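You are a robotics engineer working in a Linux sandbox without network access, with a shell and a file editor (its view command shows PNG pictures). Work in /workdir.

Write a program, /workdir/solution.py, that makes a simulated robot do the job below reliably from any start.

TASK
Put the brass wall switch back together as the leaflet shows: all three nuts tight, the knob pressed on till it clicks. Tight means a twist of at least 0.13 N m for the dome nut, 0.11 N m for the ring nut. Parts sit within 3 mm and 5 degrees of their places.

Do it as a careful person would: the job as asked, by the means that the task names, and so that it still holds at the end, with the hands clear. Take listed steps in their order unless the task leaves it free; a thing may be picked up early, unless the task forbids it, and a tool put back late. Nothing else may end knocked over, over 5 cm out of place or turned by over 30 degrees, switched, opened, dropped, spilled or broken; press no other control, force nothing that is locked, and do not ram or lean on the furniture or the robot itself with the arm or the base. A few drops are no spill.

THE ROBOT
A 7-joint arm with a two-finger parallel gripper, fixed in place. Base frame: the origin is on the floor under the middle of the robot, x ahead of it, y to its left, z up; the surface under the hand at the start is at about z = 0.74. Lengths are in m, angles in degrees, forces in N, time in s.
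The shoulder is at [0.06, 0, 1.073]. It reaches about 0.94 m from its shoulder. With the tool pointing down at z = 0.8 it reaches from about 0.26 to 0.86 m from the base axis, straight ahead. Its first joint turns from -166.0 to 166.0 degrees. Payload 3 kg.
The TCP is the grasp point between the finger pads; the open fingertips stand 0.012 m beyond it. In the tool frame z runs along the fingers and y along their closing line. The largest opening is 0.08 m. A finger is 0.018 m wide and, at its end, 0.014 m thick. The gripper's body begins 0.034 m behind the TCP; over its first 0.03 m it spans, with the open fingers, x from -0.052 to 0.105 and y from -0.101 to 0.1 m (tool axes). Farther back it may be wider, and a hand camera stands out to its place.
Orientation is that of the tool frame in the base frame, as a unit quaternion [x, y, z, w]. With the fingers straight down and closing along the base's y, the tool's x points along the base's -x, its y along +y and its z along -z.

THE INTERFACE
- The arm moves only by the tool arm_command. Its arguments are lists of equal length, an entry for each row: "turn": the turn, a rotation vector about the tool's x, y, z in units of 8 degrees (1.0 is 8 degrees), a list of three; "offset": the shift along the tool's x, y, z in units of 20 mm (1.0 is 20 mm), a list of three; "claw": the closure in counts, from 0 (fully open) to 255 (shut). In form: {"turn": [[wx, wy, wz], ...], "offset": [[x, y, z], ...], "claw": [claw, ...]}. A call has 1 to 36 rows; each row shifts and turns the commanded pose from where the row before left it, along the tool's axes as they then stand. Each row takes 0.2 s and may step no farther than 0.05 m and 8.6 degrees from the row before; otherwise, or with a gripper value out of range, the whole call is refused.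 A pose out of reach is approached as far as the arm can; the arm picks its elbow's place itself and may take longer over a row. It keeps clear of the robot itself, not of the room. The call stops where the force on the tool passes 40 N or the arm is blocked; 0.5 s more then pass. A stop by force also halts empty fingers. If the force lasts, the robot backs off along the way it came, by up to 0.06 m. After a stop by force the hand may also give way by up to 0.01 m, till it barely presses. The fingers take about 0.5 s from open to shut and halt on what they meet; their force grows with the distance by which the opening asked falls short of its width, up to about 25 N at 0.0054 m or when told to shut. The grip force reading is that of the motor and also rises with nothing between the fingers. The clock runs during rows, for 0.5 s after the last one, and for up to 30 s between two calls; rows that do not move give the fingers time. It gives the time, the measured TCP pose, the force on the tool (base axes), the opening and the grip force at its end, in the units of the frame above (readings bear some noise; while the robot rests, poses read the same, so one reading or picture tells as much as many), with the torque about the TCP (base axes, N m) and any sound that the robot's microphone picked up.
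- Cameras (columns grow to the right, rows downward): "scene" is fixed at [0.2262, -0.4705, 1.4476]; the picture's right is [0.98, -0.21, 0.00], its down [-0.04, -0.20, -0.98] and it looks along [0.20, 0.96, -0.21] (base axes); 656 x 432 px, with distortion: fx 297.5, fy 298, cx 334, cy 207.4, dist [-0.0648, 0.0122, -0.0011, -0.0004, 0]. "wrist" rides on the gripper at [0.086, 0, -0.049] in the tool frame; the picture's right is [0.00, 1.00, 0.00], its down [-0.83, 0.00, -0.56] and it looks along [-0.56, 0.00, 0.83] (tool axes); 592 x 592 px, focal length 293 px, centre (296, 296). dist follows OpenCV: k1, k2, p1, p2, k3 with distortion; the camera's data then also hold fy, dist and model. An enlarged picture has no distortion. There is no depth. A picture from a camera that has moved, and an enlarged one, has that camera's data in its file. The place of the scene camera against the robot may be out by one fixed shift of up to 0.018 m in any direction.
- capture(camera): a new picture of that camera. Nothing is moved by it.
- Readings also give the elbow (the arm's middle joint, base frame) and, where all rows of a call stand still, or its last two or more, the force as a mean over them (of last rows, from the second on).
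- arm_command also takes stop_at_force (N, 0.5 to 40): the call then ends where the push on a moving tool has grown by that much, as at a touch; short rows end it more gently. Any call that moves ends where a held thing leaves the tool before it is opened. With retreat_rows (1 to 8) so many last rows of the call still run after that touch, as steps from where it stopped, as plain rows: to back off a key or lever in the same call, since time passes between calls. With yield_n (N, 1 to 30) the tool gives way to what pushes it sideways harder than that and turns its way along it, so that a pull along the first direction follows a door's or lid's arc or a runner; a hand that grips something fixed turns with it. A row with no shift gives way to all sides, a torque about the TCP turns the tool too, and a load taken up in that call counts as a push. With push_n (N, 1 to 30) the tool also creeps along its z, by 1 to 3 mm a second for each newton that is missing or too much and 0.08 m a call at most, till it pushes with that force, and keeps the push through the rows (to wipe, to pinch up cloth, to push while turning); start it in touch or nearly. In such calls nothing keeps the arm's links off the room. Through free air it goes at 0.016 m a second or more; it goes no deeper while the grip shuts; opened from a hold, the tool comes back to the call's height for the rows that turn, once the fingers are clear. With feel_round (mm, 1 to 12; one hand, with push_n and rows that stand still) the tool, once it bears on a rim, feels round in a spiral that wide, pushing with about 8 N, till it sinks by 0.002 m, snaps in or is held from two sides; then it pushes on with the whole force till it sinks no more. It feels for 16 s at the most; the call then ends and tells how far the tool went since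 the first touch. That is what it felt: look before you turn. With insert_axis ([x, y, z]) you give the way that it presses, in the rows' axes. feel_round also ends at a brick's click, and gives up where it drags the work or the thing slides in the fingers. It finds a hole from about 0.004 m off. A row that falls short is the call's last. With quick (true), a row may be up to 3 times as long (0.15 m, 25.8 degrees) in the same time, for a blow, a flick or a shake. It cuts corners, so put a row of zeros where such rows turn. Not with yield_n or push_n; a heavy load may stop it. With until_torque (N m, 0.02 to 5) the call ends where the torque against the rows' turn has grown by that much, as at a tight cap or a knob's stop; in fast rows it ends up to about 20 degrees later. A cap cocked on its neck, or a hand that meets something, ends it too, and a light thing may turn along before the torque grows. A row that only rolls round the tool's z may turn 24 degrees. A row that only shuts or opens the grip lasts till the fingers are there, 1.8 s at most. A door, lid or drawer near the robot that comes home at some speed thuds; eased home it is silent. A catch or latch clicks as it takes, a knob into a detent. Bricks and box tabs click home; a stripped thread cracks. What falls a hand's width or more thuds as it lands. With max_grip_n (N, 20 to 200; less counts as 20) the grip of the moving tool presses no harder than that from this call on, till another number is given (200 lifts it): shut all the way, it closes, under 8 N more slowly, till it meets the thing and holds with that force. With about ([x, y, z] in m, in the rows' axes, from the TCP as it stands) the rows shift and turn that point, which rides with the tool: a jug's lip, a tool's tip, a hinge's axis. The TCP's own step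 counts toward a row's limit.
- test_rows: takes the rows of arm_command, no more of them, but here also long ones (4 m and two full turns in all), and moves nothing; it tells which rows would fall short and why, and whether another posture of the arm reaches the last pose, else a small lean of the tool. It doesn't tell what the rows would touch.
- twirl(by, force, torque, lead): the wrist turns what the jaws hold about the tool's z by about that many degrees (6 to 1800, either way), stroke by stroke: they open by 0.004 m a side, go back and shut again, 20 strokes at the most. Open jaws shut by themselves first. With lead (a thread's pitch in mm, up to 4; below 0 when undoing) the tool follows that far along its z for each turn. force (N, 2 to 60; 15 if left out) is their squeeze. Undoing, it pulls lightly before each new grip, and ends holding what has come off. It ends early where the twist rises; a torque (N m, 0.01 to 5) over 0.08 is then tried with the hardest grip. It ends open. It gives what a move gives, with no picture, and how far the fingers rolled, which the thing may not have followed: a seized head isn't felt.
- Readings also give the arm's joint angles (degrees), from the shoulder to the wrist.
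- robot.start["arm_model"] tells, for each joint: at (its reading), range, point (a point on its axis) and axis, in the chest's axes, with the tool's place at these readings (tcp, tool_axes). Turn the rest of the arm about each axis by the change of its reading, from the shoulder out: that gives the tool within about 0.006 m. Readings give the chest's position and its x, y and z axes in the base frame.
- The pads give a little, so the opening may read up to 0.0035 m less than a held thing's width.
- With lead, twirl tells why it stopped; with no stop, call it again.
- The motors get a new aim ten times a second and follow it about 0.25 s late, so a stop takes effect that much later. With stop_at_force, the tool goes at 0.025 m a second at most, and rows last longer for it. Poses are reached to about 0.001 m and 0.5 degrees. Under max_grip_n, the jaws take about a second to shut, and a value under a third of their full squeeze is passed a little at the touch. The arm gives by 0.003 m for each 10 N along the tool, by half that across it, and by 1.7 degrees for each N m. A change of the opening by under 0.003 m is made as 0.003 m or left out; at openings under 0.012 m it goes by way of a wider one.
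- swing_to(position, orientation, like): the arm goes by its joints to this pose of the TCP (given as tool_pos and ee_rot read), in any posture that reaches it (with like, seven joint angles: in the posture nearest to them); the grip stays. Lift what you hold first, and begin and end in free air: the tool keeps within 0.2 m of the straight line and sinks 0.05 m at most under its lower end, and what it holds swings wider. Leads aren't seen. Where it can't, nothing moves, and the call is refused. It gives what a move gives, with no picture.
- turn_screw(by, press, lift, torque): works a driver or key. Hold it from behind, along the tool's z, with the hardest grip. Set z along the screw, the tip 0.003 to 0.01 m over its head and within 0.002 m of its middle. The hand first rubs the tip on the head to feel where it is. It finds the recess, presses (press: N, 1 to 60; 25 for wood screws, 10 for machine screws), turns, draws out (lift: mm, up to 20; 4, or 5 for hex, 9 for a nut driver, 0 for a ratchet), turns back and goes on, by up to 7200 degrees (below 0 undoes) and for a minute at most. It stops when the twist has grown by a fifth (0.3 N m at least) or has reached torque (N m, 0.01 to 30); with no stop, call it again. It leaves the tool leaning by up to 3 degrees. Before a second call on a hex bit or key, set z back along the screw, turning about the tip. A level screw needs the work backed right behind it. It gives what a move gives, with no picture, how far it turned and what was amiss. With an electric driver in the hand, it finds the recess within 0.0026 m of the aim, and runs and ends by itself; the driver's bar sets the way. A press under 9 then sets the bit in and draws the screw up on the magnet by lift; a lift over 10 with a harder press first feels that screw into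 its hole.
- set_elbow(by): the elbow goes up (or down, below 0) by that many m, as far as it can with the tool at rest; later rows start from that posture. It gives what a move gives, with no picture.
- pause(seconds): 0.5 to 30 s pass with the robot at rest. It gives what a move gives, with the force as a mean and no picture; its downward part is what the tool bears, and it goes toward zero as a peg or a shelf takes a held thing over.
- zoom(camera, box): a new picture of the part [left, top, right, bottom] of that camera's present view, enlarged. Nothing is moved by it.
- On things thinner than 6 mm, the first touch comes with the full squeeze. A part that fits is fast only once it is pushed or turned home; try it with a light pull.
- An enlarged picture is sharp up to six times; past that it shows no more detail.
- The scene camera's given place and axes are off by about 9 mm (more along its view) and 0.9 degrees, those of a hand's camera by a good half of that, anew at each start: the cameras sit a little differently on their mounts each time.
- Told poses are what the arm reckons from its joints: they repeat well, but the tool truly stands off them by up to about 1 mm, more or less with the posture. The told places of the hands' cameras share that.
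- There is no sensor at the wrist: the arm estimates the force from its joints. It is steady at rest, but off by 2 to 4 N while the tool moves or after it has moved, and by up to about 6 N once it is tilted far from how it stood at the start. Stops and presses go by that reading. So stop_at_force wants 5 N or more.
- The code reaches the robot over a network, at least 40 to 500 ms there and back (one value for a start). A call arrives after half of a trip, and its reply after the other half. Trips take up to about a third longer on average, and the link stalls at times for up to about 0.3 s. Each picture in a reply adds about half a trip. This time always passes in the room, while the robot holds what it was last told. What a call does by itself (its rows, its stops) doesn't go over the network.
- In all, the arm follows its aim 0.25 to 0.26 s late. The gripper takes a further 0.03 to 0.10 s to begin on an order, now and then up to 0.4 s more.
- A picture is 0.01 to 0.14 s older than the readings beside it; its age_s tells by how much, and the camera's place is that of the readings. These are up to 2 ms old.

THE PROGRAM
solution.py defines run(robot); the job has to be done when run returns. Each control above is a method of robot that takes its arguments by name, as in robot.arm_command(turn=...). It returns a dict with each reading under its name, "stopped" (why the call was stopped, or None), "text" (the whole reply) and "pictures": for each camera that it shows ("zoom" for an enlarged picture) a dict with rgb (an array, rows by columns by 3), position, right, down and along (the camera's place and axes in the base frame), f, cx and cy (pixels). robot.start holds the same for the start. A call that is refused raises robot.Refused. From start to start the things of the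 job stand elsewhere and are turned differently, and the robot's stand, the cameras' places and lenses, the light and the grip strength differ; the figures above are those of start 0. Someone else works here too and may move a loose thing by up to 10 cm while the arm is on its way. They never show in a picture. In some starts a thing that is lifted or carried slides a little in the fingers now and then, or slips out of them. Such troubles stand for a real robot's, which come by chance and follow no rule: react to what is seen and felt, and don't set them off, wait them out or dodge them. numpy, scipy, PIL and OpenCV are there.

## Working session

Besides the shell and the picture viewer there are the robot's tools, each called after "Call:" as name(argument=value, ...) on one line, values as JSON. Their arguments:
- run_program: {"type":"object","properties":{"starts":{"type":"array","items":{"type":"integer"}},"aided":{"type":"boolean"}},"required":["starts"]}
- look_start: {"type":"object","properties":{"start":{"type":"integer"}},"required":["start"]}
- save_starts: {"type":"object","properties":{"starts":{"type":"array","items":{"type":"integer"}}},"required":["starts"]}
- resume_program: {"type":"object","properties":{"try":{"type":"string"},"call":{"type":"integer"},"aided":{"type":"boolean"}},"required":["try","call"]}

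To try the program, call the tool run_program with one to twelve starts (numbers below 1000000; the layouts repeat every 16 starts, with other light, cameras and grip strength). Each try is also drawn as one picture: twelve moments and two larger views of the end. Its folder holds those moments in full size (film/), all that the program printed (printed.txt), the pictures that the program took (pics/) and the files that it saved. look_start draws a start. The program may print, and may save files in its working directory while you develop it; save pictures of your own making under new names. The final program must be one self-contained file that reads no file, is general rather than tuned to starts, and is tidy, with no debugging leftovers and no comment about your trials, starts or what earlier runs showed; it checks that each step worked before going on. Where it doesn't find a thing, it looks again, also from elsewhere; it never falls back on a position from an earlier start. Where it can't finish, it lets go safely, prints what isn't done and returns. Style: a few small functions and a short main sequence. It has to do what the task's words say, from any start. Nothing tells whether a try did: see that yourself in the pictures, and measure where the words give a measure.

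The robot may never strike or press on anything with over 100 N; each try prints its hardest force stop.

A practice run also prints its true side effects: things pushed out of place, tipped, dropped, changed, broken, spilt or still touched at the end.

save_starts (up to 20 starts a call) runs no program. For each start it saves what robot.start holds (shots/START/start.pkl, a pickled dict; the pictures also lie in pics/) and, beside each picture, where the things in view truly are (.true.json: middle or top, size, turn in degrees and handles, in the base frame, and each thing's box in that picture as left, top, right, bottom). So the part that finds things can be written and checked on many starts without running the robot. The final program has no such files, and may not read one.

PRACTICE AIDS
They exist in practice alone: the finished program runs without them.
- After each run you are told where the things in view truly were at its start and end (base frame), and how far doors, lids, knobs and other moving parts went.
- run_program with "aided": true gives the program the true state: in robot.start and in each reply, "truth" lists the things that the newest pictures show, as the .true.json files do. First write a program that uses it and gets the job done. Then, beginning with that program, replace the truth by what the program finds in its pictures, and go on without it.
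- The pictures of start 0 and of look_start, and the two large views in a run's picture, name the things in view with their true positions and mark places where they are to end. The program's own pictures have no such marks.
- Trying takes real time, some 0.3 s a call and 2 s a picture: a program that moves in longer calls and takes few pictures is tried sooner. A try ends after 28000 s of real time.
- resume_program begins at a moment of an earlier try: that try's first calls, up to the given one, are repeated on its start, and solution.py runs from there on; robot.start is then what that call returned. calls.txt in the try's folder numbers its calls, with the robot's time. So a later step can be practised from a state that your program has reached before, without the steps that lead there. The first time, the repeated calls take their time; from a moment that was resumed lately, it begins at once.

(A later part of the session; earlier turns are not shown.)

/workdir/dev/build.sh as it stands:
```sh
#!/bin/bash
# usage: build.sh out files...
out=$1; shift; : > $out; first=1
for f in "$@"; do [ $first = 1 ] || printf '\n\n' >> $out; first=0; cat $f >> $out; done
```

```bash
cd /workdir && cat src/60_handling* src/70_fitting* src/90_main* dev/helper.py
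```

```text
HOVER = 0.135


def check_place(hand, bench, part):
    """Looks closely at a standing part and brings its pose up to date."""
    view = hand.look(part.crate(22), solids_of(bench.fixed))
    pose, share = pin_down(part.kind, part.pose, [view])
    log("check", part.kind, round(share, 2), step_between(part.pose, pose)[[0, 1, 5]]); draw(view, [(part.kind, pose)], "check")  # DEV
    if share < 0.45:
        raise Setback(f"the {part.kind} isn't where it was seen")
    part.pose = pose


def check_load(hand, bench):
    """Looks at the held part, which may have slid between the pads, and brings its pose up to date."""
    load, tool = hand.load, hand.pose
    held = Thing(load.kind, tool @ load.pose)
    view = hand.look(held.crate(6), solids_of(bench.fixed))
    along_pads = abs(load.pose[1, :3]) < 0.7
    freedom = np.where(along_pads, (1, 1, 0.3), 0.3).tolist() + np.where(along_pads, 0.3, 1).tolist()
    pose, share = settle(held.shape, held.pose, [view], freedom, MM)
    log("load", load.kind, round(share, 2), step_between(held.pose, pose), hand.opening, truth(load.kind, pose)); draw(view, [(load.kind, pose)], "load")  # DEV
    if share < 0.45:
        slid = sweep(held.shape, held.pose, [view], 0.008, np.arange(-20, 21, 2), 0.5 * MM, tool @ turn(x=90))
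        slid, more = settle(held.shape, slid, [view], np.multiply(freedom, 3), MM)
        log("slid", round(more, 2), step_between(held.pose, slid)); draw(view, [(load.kind, slid)], "slid")  # DEV
        pose = slid if more > share else pose
    load.pose = inv(tool) @ pose


def go_over(hand, bench, part):
    """Brings the hand over a part, turned for its best grasp; gives that grasp."""
    grasp, merit = best_grasp(part, bench.others(), bench.table)
    if grasp is None:
        raise Setback(f"there is no way to grasp the {part.kind}")
    log("grasp", part.kind, grasp.note, round(merit, 1), truth(part.kind, part.pose))  # DEV
    travel(hand, bench, raised(part.pose @ grasp.tool, part.points[:, 2].min() + HOVER))
    return grasp


def descend(hand, goal, stride):
    """Goes down to a pose and stops at a touch; tries once more, since the force reading wavers."""
    return any(hand.move(goal, stride, stop_at_force=8) for _ in range(2))


def pick_up(hand, bench, part):
    """Takes a loose part; tells whether it can be fitted from this grasp."""
    bench.handled.add(part.kind)
    grasp = go_over(hand, bench, part)
    if bench.stands(part):
        hand.grip(OPEN)
        check_place(hand, bench, part)
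        grasp = go_over(hand, bench, part)
    tool = part.pose @ grasp.tool
    hand.grip(grasp.opening)
    hand.move(raised(tool, hand.aim[2, 3] - 0.03))
    if descend(hand, shift(z=0.022) @ tool, 0.005):
        descend(hand, tool, 0.002)
    log("down", step_between(tool, hand.pose), hand.reply["stopped"] or "")  # DEV
    if hand.pose[2, 3] > tool[2, 3] + 2 * MM:
        raise Setback(f"the hand met something on its way to the {part.kind}")
    hand.grip(0)
    log("width", hand.opening, hand.reply["gripper_force"])  # DEV
    if abs(hand.opening - grasp.width + 0.7 * MM) > 2.5 * MM:
        raise Setback(f"the fingers closed on {hand.opening / MM:.0f} mm instead of the {part.kind}")
    bench.loose.remove(part)
    hand.load = Thing(part.kind, inv(grasp.tool))
    hand.load.pose[[0, 2], 3] = (inv(hand.pose) @ part.pose)[[0, 2], 3]
    hand.move(shift(z=0.004) @ hand.aim, 0.002)
    return grasp.direct


def landing(hand):
    """The tool's pose over a top at which the load comes down on it, as nearly upright as the hand's body allows."""
    blocks = hand_blocks(hand.opening + 0.007)
    for lean in np.linspace(np.degrees(np.arctan2(hand.load.pose[0, 2], -hand.load.pose[2, 2])), 0, 90):
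        tool = DOWN @ turn(y=lean)
        points = apply(tool, hand.load.points)
        top = min(points[:, 2].min(), lowest(tool, blocks[len(BODY):]) - MM)
        if lowest(tool, BODY) > top:
            break
    return shift(*-(points.min(0) + points.max(0))[:2] / 2, -top) @ tool


def free_place(hand, bench):
    """A place before the box where the load can be set down and then be taken as it has to be fitted."""
    things, down = bench.others() + bench.finished(), landing(hand)
    points, blocks = points_of(things), hand_blocks(hand.opening + 0.01, hand.load)
    spots = apply(bench.box, lattice(np.arange(-0.32, 0.33, 0.02), np.arange(-0.17, -0.04, 0.02), 0).reshape(-1, 3))
    for room, merit in ((20 * MM, 17), (10 * MM, 15), (4 * MM, 10)):
        for spot in sorted(spots, key=lambda spot: norm(spot - hand.pose[:3, 3])):
            for angle in sorted(range(-150, 181, 30), key=abs):
                place = shift(*spot) @ turn(z=yaw(hand.pose) + angle)
                part = Thing(hand.load.kind, upright(place @ down @ hand.load.pose, bench.table))
                if (slack(place @ down) > 0.02 and apply(inv(bench.box), part.points)[:, 1].min() > -0.215
                        and clearance(place @ down, blocks, points) > room and bench.merit(part, things) > merit):
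                    return place
    raise Setback("there is no free place on the table")


def let_go(hand, bench):
    """Opens a little and draws straight up."""
    hand.grip(min(hand.opening + (3.5 if hand.opening < 0.015 else 7) * MM, OPEN))
    hand.move(raised(hand.aim, max(hand.aim[2, 3], bench.table + HOVER)))


def set_down(hand, bench):
    """Puts the load on a free place. One that couldn't be turned quite upright is let fall into its balance and
    looked at."""
    place, kind = free_place(hand, bench), hand.load.kind
    travel(hand, bench, shift(z=0.045) @ place @ landing(hand))
    check_load(hand, bench)
    goal = place @ landing(hand)
    part = Thing(kind, goal @ hand.load.pose)
    log("set down", kind, step_between(bench.box, place)[[0, 1, 5]], "lean", round(180 - tilt(goal)), "tilt", round(tilt(part.pose)), "gap", (part.points[:, 2].min() - bench.table) * 1000)  # DEV
    if descend(hand, shift(z=0.005) @ goal, 0.004):
        hand.move(shift(z=-MM) @ goal, 0.0012, stop_at_force=6)
    let_go(hand, bench)
    if not bench.stands(part):
        part.pose, share = examine(hand, bench, kind, shift(*place[:3, 3]) @ turn(z=heading(bench.box)), 0.02)
        if share < 0.45:
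            raise Setback(f"the {kind} isn't where it was put")
    bench.loose.append(Thing(kind, upright(part.pose, bench.table)) if bench.stands(part) else part)


def take(hand, bench, part):
    """Picks up a part, or else the neighbour that is in its way; tells whether the part can now be fitted."""
    first = part
    if bench.merit(part, bench.others()) < min(bench.merit(part, bench.fixed) - 4, 3):
        first = max((other for other in bench.loose if other is not part),
                    key=lambda other: (bench.merit(other, bench.others()) > -np.inf, bench.merit(part, bench.others(other))))
    return pick_up(hand, bench, first) and first is part


def hemmed_in(bench, part):
    """Whether the assembly will leave too little room for the hand by the time that a part is wanted."""
    later = bench.fixed + bench.finished()[:[step.kind for step in STEPS].index(part.kind)]
    return bench.merit(part, later) < min(bench.merit(part, bench.others()) - 1, 6)


def clear_the_way(hand, bench):
    """Stands fallen parts up on free places, and moves there those that would be hemmed in."""
    for _ in range(10):
        part = next((part for part in bench.loose if not bench.stands(part) or hemmed_in(bench, part)), None)
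        if part is None:
            return
        take(hand, bench, part)
        set_down(hand, bench)
    raise Setback(f"the {part.kind} couldn't be stood on a free place")


def fetch(hand, bench, kind):
    """Takes a part of this kind so that it can be fitted; one that stands awkwardly is first moved."""
    for _ in range(4):
        parts = [part for part in bench.loose if part.kind == kind]
        if not parts:
            raise Setback(f"no {kind} was found")
        if take(hand, bench, max(parts, key=lambda part: bench.merit(part, bench.others()))):
            return
        set_down(hand, bench)
    raise Setback(f"the {kind} couldn't be taken upright")
OVER = 88 * MM
FULL_TURN = (186, -94)
NUT_OPENING = 23.5 * MM


def holding_at(hand, seat):
    """The tool's pose that has the load on its seat, turned as suits the wrist."""
    kind = hand.load.kind
    angles = range(0, 360, 2) if kind in ROUND else [0] if kind == "plate" else [0, 180]
    tools = [seat @ turn(z=angle) @ inv(hand.load.pose) for angle in angles]
    return min(tools, key=lambda tool: abs(yaw(tool) - azimuth(tool) - (FULL_TURN[0] if kind in PITCH else 90)))


def line_up(hand, bench, step):
    """Brings the load over its seat and looks at it and at its guide; gives the seat as it is seen from there."""
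    seat, guide = step.rest(bench.box), next(thing for thing in bench.fixed if thing.kind == step.guide)
    travel(hand, bench, holding_at(hand, raised(seat, bench.table + OVER)))
    check_load(hand, bench)
    held = Thing(hand.load.kind, hand.pose @ hand.load.pose)
    view = hand.look(guide.crate(2), solids_of(thing for thing in bench.fixed + [held] if thing is not guide))
    pose, share = settle(guide.shape, guide.pose, [view], (1, 1, 0.2, 0.05, 0.05, 0.3), 1.2 * MM)
    log("refit", guide.kind, round(share, 2), step_between(guide.pose, pose), truth(guide.kind, pose)); draw(view, [(guide.kind, pose)], "refit")  # DEV
    pose = pose if share > 0.3 else guide.pose
    if step.guide == "box" or step.guide == "grid":
        return upright(pose @ turn(z=180 * (abs(wrap(heading(pose) - heading(seat))) > 90)), seat[2, 3]) @ shift(step.x * MM)
    return upright(pose, seat[2, 3])


def is_home(hand, seat):
    if hand.load.kind == "knob":
        return "snap" in hand.heard
    return (hand.pose @ hand.load.pose)[2, 3] < seat[2, 3] + 1.3 * MM


def bring_home(hand, bench, step):
    """Lowers the load onto its seat, and feels round where it bears on an edge. The knob is pressed till it clicks."""
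    for _ in range(3):
        seat = line_up(hand, bench, step)
        goal, hand.heard = holding_at(hand, seat), ""
        hand.move(raised(goal, hand.aim[2, 3]))
        hand.move(shift(z=bench.table + (step.entry + 4) * MM - seat[2, 3]) @ goal, 0.003, stop_at_force=8)
        hand.move(shift(z=-3 * MM) @ goal, 0.0012, stop_at_force=5 if step.kind in ROUND else 7)
        log("lower", step_between(goal, hand.pose), hand.reply["wrist_force"], bool(hand.reply["stopped"]))  # DEV
        for _ in range(2):
            if not is_home(hand, seat):
                hand.rows([np.zeros(6)] * 10, push_n=30 if step.kind == "knob" else 8, feel_round=3)
                hand.aim = hand.pose
                log("felt", step_between(goal, hand.pose), hand.heard, truth(step.kind, hand.pose @ hand.load.pose))  # DEV
        if is_home(hand, seat):
            return
    raise Setback(f"the {step.kind} wouldn't go onto its seat")


def start_thread(hand):
    """Gives the held nut its first turn."""
    nut, sweep = shift(*(hand.aim @ hand.load.pose)[:3, 3]), np.ptp(FULL_TURN)
    sink = PITCH[hand.load.kind] * sweep / 360 + 0.5 * MM
    poses = [nut @ shift(z=-sink * share) @ turn(z=-sweep * share) @ inv(nut) @ hand.aim for share in np.linspace(0, 1, 36)]
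    hand.rows([step_between(*pair) for pair in zip(poses, poses[1:])])
    hand.aim = hand.pose
    log("started", hand.reply["wrist_force"], hand.reply["stopped"] or "", truth(hand.load.kind, hand.pose @ hand.load.pose))  # DEV


def put_on(hand, bench, step):
    fetch(hand, bench, step.kind)
    bring_home(hand, bench, step)
    if step.kind in PITCH:
        start_thread(hand)
    pose = hand.pose @ hand.load.pose
    bench.seated[step] = Thing(step.kind, upright(pose, max(pose[2, 3], step.seat(bench.box)[2, 3])))
    let_go(hand, bench)


def inspect(hand, bench, step, most):
    """Looks at a part on the box from two sides, brings its pose up to date and tells how high over its seat it
    stands. If it stands higher than it may, or aside, it counts as loose again."""
    part, seat, roll = bench.seated[step], step.seat(bench.box), yaw(hand.aim) - azimuth(hand.aim)
    views = [hand.look(part.crate(6), solids_of(bench.others(part)))]
    hand.move(tool_at(hand.aim, roll + (90 if roll < 45 else -90)))
    views.append(hand.look(part.crate(6), solids_of(bench.others(part))))
    part.pose, share = settle(part.shape, part.pose, views, (1, 1, 2) + ((0.01,) * 3 if part.kind in ROUND else (2,) * 3), 2 * MM)
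    log("inspect", part.kind, round(share, 2), step_between(seat, part.pose), truth(part.kind, part.pose)); draw(views[1], [(part.kind, part.pose)], "inspect")  # DEV
    off = (part.pose - seat)[:3, 3]
    if share < 0.3 or norm(off[:2]) > 3.5 * MM or off[2] > most or tilt(part.pose) > 4:
        del bench.seated[step]
        raise Setback(f"the {part.kind} isn't seen in its place")
    return off[2]


def strokes(hand, start, sweep, count):
    """Turns a nut stroke by stroke, from a pose of the tool through an angle."""
    rows = int(np.ceil(sweep / 23.5))
    forth, rest = [(0, 0, 0, 0, 0, sweep / rows)] * rows, [np.zeros(6)]
    for pose in (raised(start, hand.aim[2, 3]), start):
        hand.move(pose)
    for number in range(count):
        back = list(-np.array(forth)) + rest if number else []
        if not hand.rows(back + rest + forth + 2 * rest, [NUT_OPENING] * len(back) + [0] * (rows + 2) + [NUT_OPENING]):
            raise Setback("the hand was stopped in turning a nut")
    hand.aim = start @ turn(z=sweep)


def resists(hand, start, twist):
    """Whether a nut holds against a twist."""
    hand.move(start)
    hand.grip(0)
    stopped = not hand.rows([(0, 0, 0, 0, 0, 4)] * 7, until_torque=twist)
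    hand.aim = hand.pose
    hand.grip(NUT_OPENING)
    return stopped


def run_down(hand, bench, step):
    """Runs a nut nearly down by long strokes, with the fingertips over the switches."""
    nut, sink = bench.seated[step], PITCH[step.kind] * np.ptp(FULL_TURN) / 360
    for _ in range(5):
        hand.move(raised(hand.aim, bench.table + 0.11))
        left = inspect(hand, bench, step, 0.012) - (2 if step.kind == "ring" else 0.6) * MM
        count = min(round(left / sink), 4)
        if count < 1:
            return
        tips = max(nut.pose[2, 3] + 1.5 * MM, bench.table + 0.0708)
        strokes(hand, tool_at(raised(nut.pose, tips + TIPS), FULL_TURN[0]), np.ptp(FULL_TURN), count)
        nut.pose = shift(z=-count * sink) @ nut.pose


def tighten(hand, bench, step):
    """Runs a nut down, then turns it by short strokes between the switches till it has twice held the twist."""
    nut, seat = bench.seated[step], step.seat(bench.box)
    travel(hand, bench, tool_at(raised(seat, bench.table + 0.11), FULL_TURN[1]))
    hand.grip(NUT_OPENING)
    run_down(hand, bench, step)
    start = tool_at(raised(nut.pose, seat[2, 3] + 2.5 * MM + TIPS), wrap(heading(bench.box) + 180 - azimuth(seat)) + 28)
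    held = 0
    for _ in range(10):
        strokes(hand, start, 56, 3)
        held += resists(hand, start, 1.15 * TWIST[step.kind])
        log("resists", held, truth(nut.kind, nut.pose))  # DEV
        if held == 2:
            break
    let_go(hand, bench)
    nut.pose = raised(nut.pose, seat[2, 3])
    inspect(hand, bench, step, 2.5 * MM)
    if held < 2:
        raise Setback(f"the {step.kind} nut doesn't get tight")
def free_hand(hand, bench):
    """Puts down what is held, if need be right where the hand is, and draws up."""
    hand.aim = hand.pose
    try:
        if hand.load:
            set_down(hand, bench)
    except Setback:
        if hand.load:
            hand.move(raised(hand.aim, bench.table + TIPS), 0.003, stop_at_force=6)
    let_go(hand, bench)


def assemble(hand, bench):
    """Takes up the work where it stands."""
    survey(hand, bench)
    clear_the_way(hand, bench)
    for step in STEPS[len(bench.done):]:
        log("=====", step.kind); keep(hand, bench)  # DEV
        if step not in bench.seated:
            put_on(hand, bench, step)
        if step.kind in PITCH:
            tighten(hand, bench, step)
        else:
            inspect(hand, bench, step, 2.5 * MM)
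        bench.done.append(step)


def run(robot):
    hand, bench = Hand(robot), None
    for _ in range(8):
        try:
            bench = bench or calibrate(hand)
            assemble(hand, bench)
            break
        except (Setback, robot.Refused) as trouble:
            print("Setback:", trouble)
            log("SETBACK", trouble); bench and keep(hand, bench)  # DEV
            if bench:
                free_hand(hand, bench)
    hand.move(raised(hand.aim, TABLE + 0.25))
    left = [step.kind for step in STEPS[len(bench.done) if bench else 0:]]
    print("Not done: " + ", ".join(left) if left else "The switch is together.")
import pickle, time, traceback
np.set_printoptions(precision=1, suppress=True, linewidth=200, legacy='1.25')
DEVSTATE = dict(calls=0, last={}, t0=time.time(), n=0)
NAMES = dict(grid='switch grid', rocker='rocker switch', dimmer='dimmer module', lamp='pilot lamp', plate='brass cover plate', dome='dome nut', ring='ring nut', knob='dimmer knob')
KNOWN = {'stopped', 'text', 'clock', 'tool_pos', 'ee_rot', 'wrist_force', 'mean force', 'torque', 'grip_width', 'gripper_force', 'joint angles', 'elbow', "joints allow a turn about the tool's z of", 'chest position', 'chest axes', 'truth', 'pictures', 'arm_model'}


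def log(*a):
    with open('log.txt', 'a') as f:
        print(DEVSTATE['calls'], '%.0f' % DEVSTATE['last'].get('clock', 0), *[round(float(x), 4) if isinstance(x, float) else x for x in a], file=f)


def draw(view, items, tag):
    im = view.rgb.copy()
    for kind, T in items:
        for u in contour(SHAPES[kind], T, view, 7)[1]: cv2.circle(im, tuple((u * 16).astype(int)), 14, (0, 255, 0), -1, cv2.LINE_AA, 4)
    cv2.imwrite('%04d_%s_%s.jpg' % (DEVSTATE['calls'], tag, items[0][0]), im[..., ::-1], [1, 88])
    with open('views.pkl', 'ab') as f:
        pickle.dump(dict(call=DEVSTATE['calls'], tag=tag, items=items, correction=view.correction, blockers=view.blockers, last={k: v for k, v in DEVSTATE['last'].items() if k in ('tool_pos', 'ee_rot', 'grip_width', 'truth')}), f)


def stash(name, views, **more):
    packed = [dict(png=cv2.imencode('.png', v.rgb)[1], told=v.told, correction=v.correction, blockers=v.blockers, f=v.focal, centre=v.centre) for v in views]
    pickle.dump(dict(views=packed, truth=DEVSTATE['last'].get('truth'), **more), open('%s_%04d.pkl' % (name, DEVSTATE['calls']), 'wb'))


def truth(kind, pose):
    c = [t for t in DEVSTATE['last'].get('truth', []) if t['name'] == NAMES.get(kind)]
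    if not c: return ''
    t = min(c, key=lambda t: norm(np.array(t['centre']) - pose[:3, 3]))
    mid = apply(pose, [0, 0, SHAPES[kind].points[:, 2].max() / 2])
    return 'T%s y%.0f t%s' % ((np.array(t['centre']) - mid) * 1000, t['yaw'], t['tilt'])


def note_truth(bench):
    DEVSTATE['box'] = bench.box
    seen = DEVSTATE.setdefault('odd', set())
    for t in DEVSTATE['last'].get('truth', []):
        if t['name'] in NAMES.values():
            p = apply(inv(bench.box), np.array(t['centre'])) * 1000
            key = (t['name'], tuple(t['centre']))
            if key not in seen and DEVSTATE.get('slips'): log('AFTER', t['name'], p, 'yaw', t['yaw'], 'tilt', t['tilt'], t['foot_top_z'])
            seen.add(key)
    DEVSTATE['box'] = bench.box


def keep(hand, bench):
    state = dict(correction=hand.correction, mount=hand.mount, aim=hand.aim, asked=hand.asked, box=bench.box, load=hand.load and (hand.load.kind, hand.load.pose),
                 fixed=[(t.kind, t.pose) for t in bench.fixed], loose=[(t.kind, t.pose) for t in bench.loose],
                 handled=bench.handled, done=len(bench.done), f=DEVSTATE['f'])
    pickle.dump(state, open('state_%04d.pkl' % DEVSTATE['calls'], 'wb'))


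class Spy:
    def __init__(self, robot):
        self.robot, self.start, self.Refused = robot, robot.start, robot.Refused
        DEVSTATE['last'] = robot.start
        DEVSTATE['f'] = robot.start.get('pictures', {}).get('wrist', {}).get('f')

    def __getattr__(self, name):
        def call(**kw):
            r = getattr(self.robot, name)(**kw)
            DEVSTATE['calls'] += 1; DEVSTATE['last'] = {**DEVSTATE['last'], **r}
            extra = {k: v for k, v in r.items() if k not in KNOWN and 'times;' not in k and not k.startswith('stopped')}
            extra.pop('the tool went since the first touch', 0)
            if extra: log('EXTRA', extra)
            if r.get('stopped') and 'changed by as much' not in r['stopped'] and 'torque grew' not in r['stopped']: log('STOPPED', r['stopped'], r.get('wrist_force'))
            if 'left the tool' in (r.get('stopped') or '') or 'thud' in str(r.get('heard')):
                DEVSTATE['slips'] = 1
                log('SLIP at', apply(inv(DEVSTATE['box']), np.array(r['tool_pos'])) * 1000)
            return r
        return call


real_run = run


def run(robot):
    try:
        real_run(Spy(robot))
    except Exception:
        log(traceback.format_exc()); print(traceback.format_exc()[-600:])


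def restore(st):
    b = Bench(st['box']); things = [Thing(*t) for t in st['fixed']]
    b.standing = [t for t in things if t.kind in ('box', 'leaflet')]
    b.seated = dict(zip(STEPS, [t for t in things if t.kind not in ('box', 'leaflet')]))
    b.loose = [Thing(*t) for t in st['loose']]; b.handled = st.get('handled', set()); b.done = STEPS[:st.get('done', len(b.seated))]
    return b
```

```bash
cd /workdir && cat src/30_vision* src/35_search* src/37_fallen* && cat dev/resume.py && dev/build.sh solution.py src/[0-9]* dev/helper.py && python -c "import solution"
```

```text
class View:
    """A picture, with the camera's told pose, the correction to it, and what may stand in the way."""

    def __init__(self, picture, correction, blockers=()):
        axes = Rotation.from_matrix(np.c_[picture["right"], picture["down"], picture["along"]])
        self.told = shift(*picture["position"])
        self.told[:3, :3] = axes.as_matrix()
        self.correction, self.blockers = correction, list(blockers)
        self.focal, self.centre = picture["f"], np.array([picture["cx"], picture["cy"]]) - 0.5
        self.rgb = np.asarray(picture["rgb"])
        self.tones = cv2.GaussianBlur(np.sqrt(self.rgb.astype(np.float32) + 4), (0, 0), 0.7)

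    @property
    def camera(self):
        return self.told @ self.correction

    def pixels(self, local):
        return self.centre + self.focal * local[..., :2] / np.maximum(local[..., 2:], 1e-3)

    def project(self, points):
        return self.pixels(apply(inv(self.camera), points))

    def scale(self, pose):
        """Pixels to the metre at a place."""
        return self.focal / norm((self.camera - pose)[:3, 3])

    def contains(self, pixels, margin=3):
        return ((pixels > margin) & (pixels < np.array(self.rgb.shape[1::-1]) - 1 - margin)).all(-1)


def hidden(points, eye, solids):
    """Which points lie behind one of the convex solids, as seen from the eye."""
    behind = np.zeros(len(points), bool)
    for planes in solids:
        rate = (eye - points) @ planes[:, :3].T
        reach = -(points @ planes[:, :3].T + planes[:, 3] + 0.08 * MM) / np.where(abs(rate) < 1e-12, 1e-12, rate)
        behind |= np.where(rate < 0, reach, 0).max(1).clip(0) < np.where(rate >= 0, reach, 1).min(1)
    return behind


def contour(shape, pose, view, spacing=4.0):
    """Points along the edges that the view should show: in the shape's frame, as pixels, and their normals."""
    edges = [shape.edges]
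    for corners in shape.rounds:
        outline = cv2.convexHull(view.project(apply(pose, corners)).astype(np.float32), returnPoints=False)
        edges.append(sides(corners[outline.ravel()]))
    edges = np.concatenate(edges)
    ends = view.project(apply(pose, edges))
    runs = ends[:, 1] - ends[:, 0]
    lengths = np.linalg.norm(runs, axis=1).clip(1e-6, 2000)
    along = np.interp(np.arange(spacing / 2, lengths.sum(), spacing), np.r_[0, lengths.cumsum()], np.arange(len(edges) + 1))
    index, share = along.astype(int), (along % 1)[:, None]
    points = edges[index, 0] * (1 - share) + edges[index, 1] * share
    normals = runs[index, ::-1] * [1, -1] / np.linalg.norm(runs[index], axis=1, keepdims=True).clip(1e-6)
    world = apply(pose, points)
    pixels = view.project(world)
    shown = view.contains(pixels)
    solids = [planes @ inv(pose) for planes in shape.solids] + view.blockers
    shown[shown] = ~hidden(world[shown], view.camera[:3, 3], solids)
    return points[shown], pixels[shown], normals[shown]


def nearest_edges(view, pixels, normals, reach):
    """How far along each normal the picture has its likeliest edge, and how clear that edge is (0 to 1)."""
    steps = np.arange(-reach - 1, reach + 1.01, 0.5)
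    profile = 0
    for aside in (-1.5, 0, 1.5):
        spots = (pixels + aside * normals[:, ::-1] * [1, -1])[:, None] + steps[:, None] * normals[:, None]
        profile += cv2.remap(view.tones, spots.astype(np.float32), None, cv2.INTER_LINEAR, borderMode=cv2.BORDER_REPLICATE) / 3
    slope = np.linalg.norm(profile[:, 2:] - profile[:, :-2], axis=2)
    before, here, after, steps = slope[:, :-2], slope[:, 1:-1], slope[:, 2:], steps[2:-2]
    peaks = (here >= before) & (here >= after)
    best = np.arange(len(pixels)), (np.sqrt(here) * peaks * np.exp(-(steps / reach) ** 2)).argmax(1)
    fine = (before[best] - after[best]) / (before[best] - 2 * here[best] + after[best] - 1e-9)
    return steps[best[1]] + fine.clip(-1, 1) / 4, ((here[best] - 0.08) / 0.4).clip(0, 1) * peaks.any(1)


def fit(shape, pose, views, freedom, reaches=(12, 8, 5, 3, 2), camera_freedom=None):
    """Moves a shape till its edges lie on those of the views. The freedoms give the doubt in each part of a
    step (see nudge); with camera_freedom the views' correction is fitted too."""
    doubt = np.r_[freedom, camera_freedom or []]
    step, correction = np.zeros(len(doubt)), views[0].correction

    def misses(trial):
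        moved, camera = pose @ nudge(trial[:6]), correction @ nudge(trial[6:]) if camera_freedom else correction
        return np.concatenate([((view.pixels(apply(inv(view.told @ camera) @ moved, points)) - goals) * normals).sum(1)
                               for view, points, normals, goals, _ in matches])

    for reach in reaches:
        matches = []
        for view in views:
            points, pixels, normals = contour(shape, pose @ nudge(step[:6]), view)
            if len(points):
                offsets, clarity = nearest_edges(view, pixels, normals, reach)
                matches.append((view, points, normals, pixels + offsets[:, None] * normals, clarity))
        if not matches:
            break
        miss, clarity = misses(step), np.concatenate([match[-1] for match in matches])
        slopes = np.stack([(misses(step + probe) - miss) / 1e-3 for probe in np.eye(len(step)) * 1e-3], 1)
        change, stiffness = np.zeros(len(step)), 10 / doubt ** 2
        for _ in range(8):
            weighted = slopes.T * clarity / (1 + ((miss + slopes @ change) * 4 / reach) ** 2)
            change = -np.linalg.solve(weighted @ slopes + np.diag(stiffness), weighted @ miss + stiffness * step)
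        step += change
        for view in views if camera_freedom else ():
            view.correction = correction @ nudge(step[6:])
    return pose @ nudge(step[:6])


def support(shape, pose, view):
    """The share of the shape's edges that the view bears out."""
    _, pixels, normals = contour(shape, pose, view)
    if len(pixels) < 12:
        return 0.0
    offsets, clarity = nearest_edges(view, pixels, normals, 5)
    return float(np.mean(np.sqrt(clarity) * (abs(offsets) < 1.6)))
def colour_spots(kind, views, frame, area, count=1, taken=(), cell=2 * MM):
    """The places in an area (x0, x1, y0, y1) of a frame that most have a thing's colour, and how much they have it.
    Taken are the corners of things that are known."""
    height, tint = COLOURS[kind]
    xs, ys = np.arange(*area[:2], cell), np.arange(*area[2:], cell)
    spots, tint = apply(frame, lattice(xs, ys, height * MM)), np.log(tint)
    likeness, seen = np.zeros(spots.shape[:2]), 0.2
    for view in views:
        pixels, eye = view.project(spots), view.camera[:3, 3]
        shown = view.contains(pixels) & (eye[2] - spots[..., 2] > 0.6 * norm(eye - spots, axis=2))
        shown[shown] = ~hidden(spots[shown], eye, view.blockers)
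        if shown.any():
            tones = np.log(cv2.remap(view.tones, pixels.astype(np.float32), None, cv2.INTER_LINEAR)[shown])
            off = tones - np.median(tones, 0) - tint
            likeness[shown] += np.exp(-(off.mean(1) / 0.35) ** 2 - off.var(1) / tint.var() * 3)
            seen = seen + shown
    likeness = likeness / seen
    for corners in taken:
        outline = cv2.convexHull(((apply(inv(frame), corners)[:, :2] - area[::2]) / cell).astype(np.int32))
        cv2.fillConvexPoly(likeness, outline, 0)
    radius = norm(SHAPES[kind].points[:, :2], axis=1).max() / cell
    likeness, found = cv2.GaussianBlur(likeness, (0, 0), radius / 2), []
    for _ in range(count):
        row, column = np.unravel_index(likeness.argmax(), likeness.shape)
        found.append((frame @ shift(xs[column], ys[row]), likeness[row, column]))
        cv2.circle(likeness, (int(column), int(row)), int(radius + 5), 0, -1)
    return found


def edge_map(view, scale):
    """The picture's edges as vectors: the angle is twice the edge's own, the length tends to 1 with its contrast."""
    down, across = np.gradient(cv2.GaussianBlur(view.tones, (0, 0), scale / 2), 1 / scale, axis=(0, 1))
    edges = ((across + 1j * down) ** 2).sum(2)
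    return (np.dstack([edges.real, edges.imag]) / (abs(edges)[..., None] + 0.05)).astype(np.float32)


def match(shape, poses, moves, views, cell):
    """The one of the poses, shifted by one of the moves, at which the shape's edges fit the views best."""
    scores = np.zeros((len(poses), len(moves)))
    for view in [view for view in views if view.contains(view.project(apply(poses[0], shape.points))).any()]:
        scale = cell * view.scale(poses[0])
        edges = edge_map(view, scale)
        for row, pose in zip(scores, poses):
            points, _, normals = contour(shape, pose, view, 2 * scale)
            if len(points):
                pixels = view.pixels(apply(inv(view.camera) @ pose, points)[:, None] + moves @ view.camera[:3, :3])
                wanted = np.c_[normals[:, 0] ** 2 - normals[:, 1] ** 2, 2 * normals.prod(1)] / (len(points) + 5)
                row += np.einsum("ijk,ik->j", cv2.remap(edges, pixels.astype(np.float32), None, cv2.INTER_LINEAR), wanted)
    pose, move = np.unravel_index(scores.argmax(), scores.shape)
    return shift(*moves[move]) @ poses[pose]


def sweep(shape, pose, views, span, angles, cell, plane=None):
    """The best match among all shifts within a span and all the angles, in the x-y plane of a frame or its own."""
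    plane = pose if plane is None else plane
    poses = [plane @ turn(z=angle) @ inv(plane) @ pose for angle in angles]
    return match(shape, poses, shifts(span, cell) @ plane[:3, :3].T, views, cell)


def settle(shape, pose, views, freedom, reach):
    """Fits a shape that is within reach of its place; gives its pose and how well the views bear it out."""
    widest = max(4, reach * max(view.scale(pose) for view in views))
    pose = fit(shape, pose, views, freedom, np.geomspace(widest, 2, 6).round())
    shares = [support(shape, pose, view) for view in views]
    return pose, np.mean([share for share in shares if share] or [0])


def pin_down(kind, pose, views, angles=None):
    """The pose of a thing that stands near a place, however it is turned, and how well the views bear it out."""
    shape = SHAPES[kind]
    size = np.ptp(shape.points, axis=0)[:2].max()
    if angles is None:
        angles = [0] if kind in ROUND else np.arange(0, 360 if kind == "plate" else 180, np.degrees(7 * MM / size))
    cell = 1.5 * MM + size / 300
    pose = sweep(shape, pose, views, 12 * MM + size / 7, angles, cell)
    return settle(shape, pose, views, (3, 3, 0.01, 0.01, 0.01, 0.01 if kind in ROUND else 5), 1.5 * cell)
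class Ground:
    """The table with the known things on it, as something to lie on."""

    def __init__(self, things, table):
        points = points_of(things)
        self.tree, self.heights = cKDTree(points[:, :2]), np.append(points[:, 2], table)

    def under(self, points, radius=2.5 * MM):
        return self.heights[self.tree.query(points[:, :2], 40, distance_upper_bound=radius)[1]].max(1)


def lay(shape, lie):
    """The pose of a shape that lies in this way, with its middle over the origin."""
    points = apply(turn(*lie), shape.points)
    return shift(*-(points.min(0) + points.max(0))[:2] / 2, -points[:, 2].min()) @ turn(*lie)


def rough_poses(kind, place, span, views, ground):
    """For each way that a part can lie, the best match within a span of a place."""
    shape, cell = SHAPES[kind], (2.5 if kind in STRIPS else 1.2) * MM
    moves = shifts(span, cell)
    moves[:, 2] = ground.under(moves + place[:3, 3], 4 * MM) - place[2, 3]
    for lie in [(0, 0)] + LIES.get(kind, []):
        angles = [0] if kind in ROUND and lie[1] != 90 else range(0, 360, 3 if kind in STRIPS else 10)
        yield match(shape, [shift(*place[:3, 3]) @ turn(z=angle) @ lay(shape, lie) for angle in angles], moves, views, cell)


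def prop_up(shape, pose, views):
    """The best match of a part that may lean on something."""
    size = np.ptp(shape.points, axis=0).max()
    middle, cell = shift(z=shape.points[:, 2].max() / 2), MM + size / 120
    for plane in 2 * (turn(x=90), turn(y=90), turn()):
        pose = sweep(shape, pose, views, 4 * MM + size / 7, np.arange(-30, 31, 3 if size < 0.1 else 1.5), cell, pose @ middle @ plane)
    return pose


def appraise(kind, pose, views, ground):
    """Fits a part freely; gives its pose and how well the views bear it out, less if it would hang in the air."""
    pose, share = settle(SHAPES[kind], pose, views, (3, 3, 3, 8, 8, 0.01 if kind in ROUND else 8), 2 * MM)
    points = Thing(kind, pose).points
    return pose, share - 0.1 * np.clip((points[:, 2] - ground.under(points)).min() / MM - 1.5, 0, 3)
"""usage: resume.py try statecall experiment.py  -> solution.py with the state embedded"""
import sys, pickle, subprocess, glob
name, call, exp = sys.argv[1], int(sys.argv[2]), sys.argv[3]
state = pickle.load(open('/workdir/runs/%s/state_%04d.pkl' % (name, call), 'rb'))
subprocess.run('cd /workdir && dev/build.sh solution.py src/[0-9]* dev/helper.py ' + exp, shell=True)
open('/workdir/solution.py', 'a').write('''

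STATE = pickle.loads(%r)


def run(robot):
    spy = Spy(robot)
    DEVSTATE['calls'], DEVSTATE['f'], DEVSTATE['box'] = %d, STATE['f'], STATE['box']
    spy.start = dict(robot.start)
    spy.start['pictures'] = dict(wrist=dict(rgb=np.zeros((592, 592, 3), np.uint8), f=STATE['f'], cx=296, cy=296, position=[0, 0, 0], right=[1, 0, 0], down=[0, 1, 0], along=[0, 0, 1]))
    hand = Hand(spy)
    hand.correction, hand.mount, hand.aim, hand.asked = STATE['correction'], STATE['mount'], STATE['aim'], STATE['asked']
    bench = restore(STATE); hand.load = STATE.get('load') and Thing(*STATE['load'])
    try:
        experiment(spy, hand, bench)
    except Exception:
        log(traceback.format_exc()); print(traceback.format_exc()[-600:])
''' % (pickle.dumps(state), call))
```

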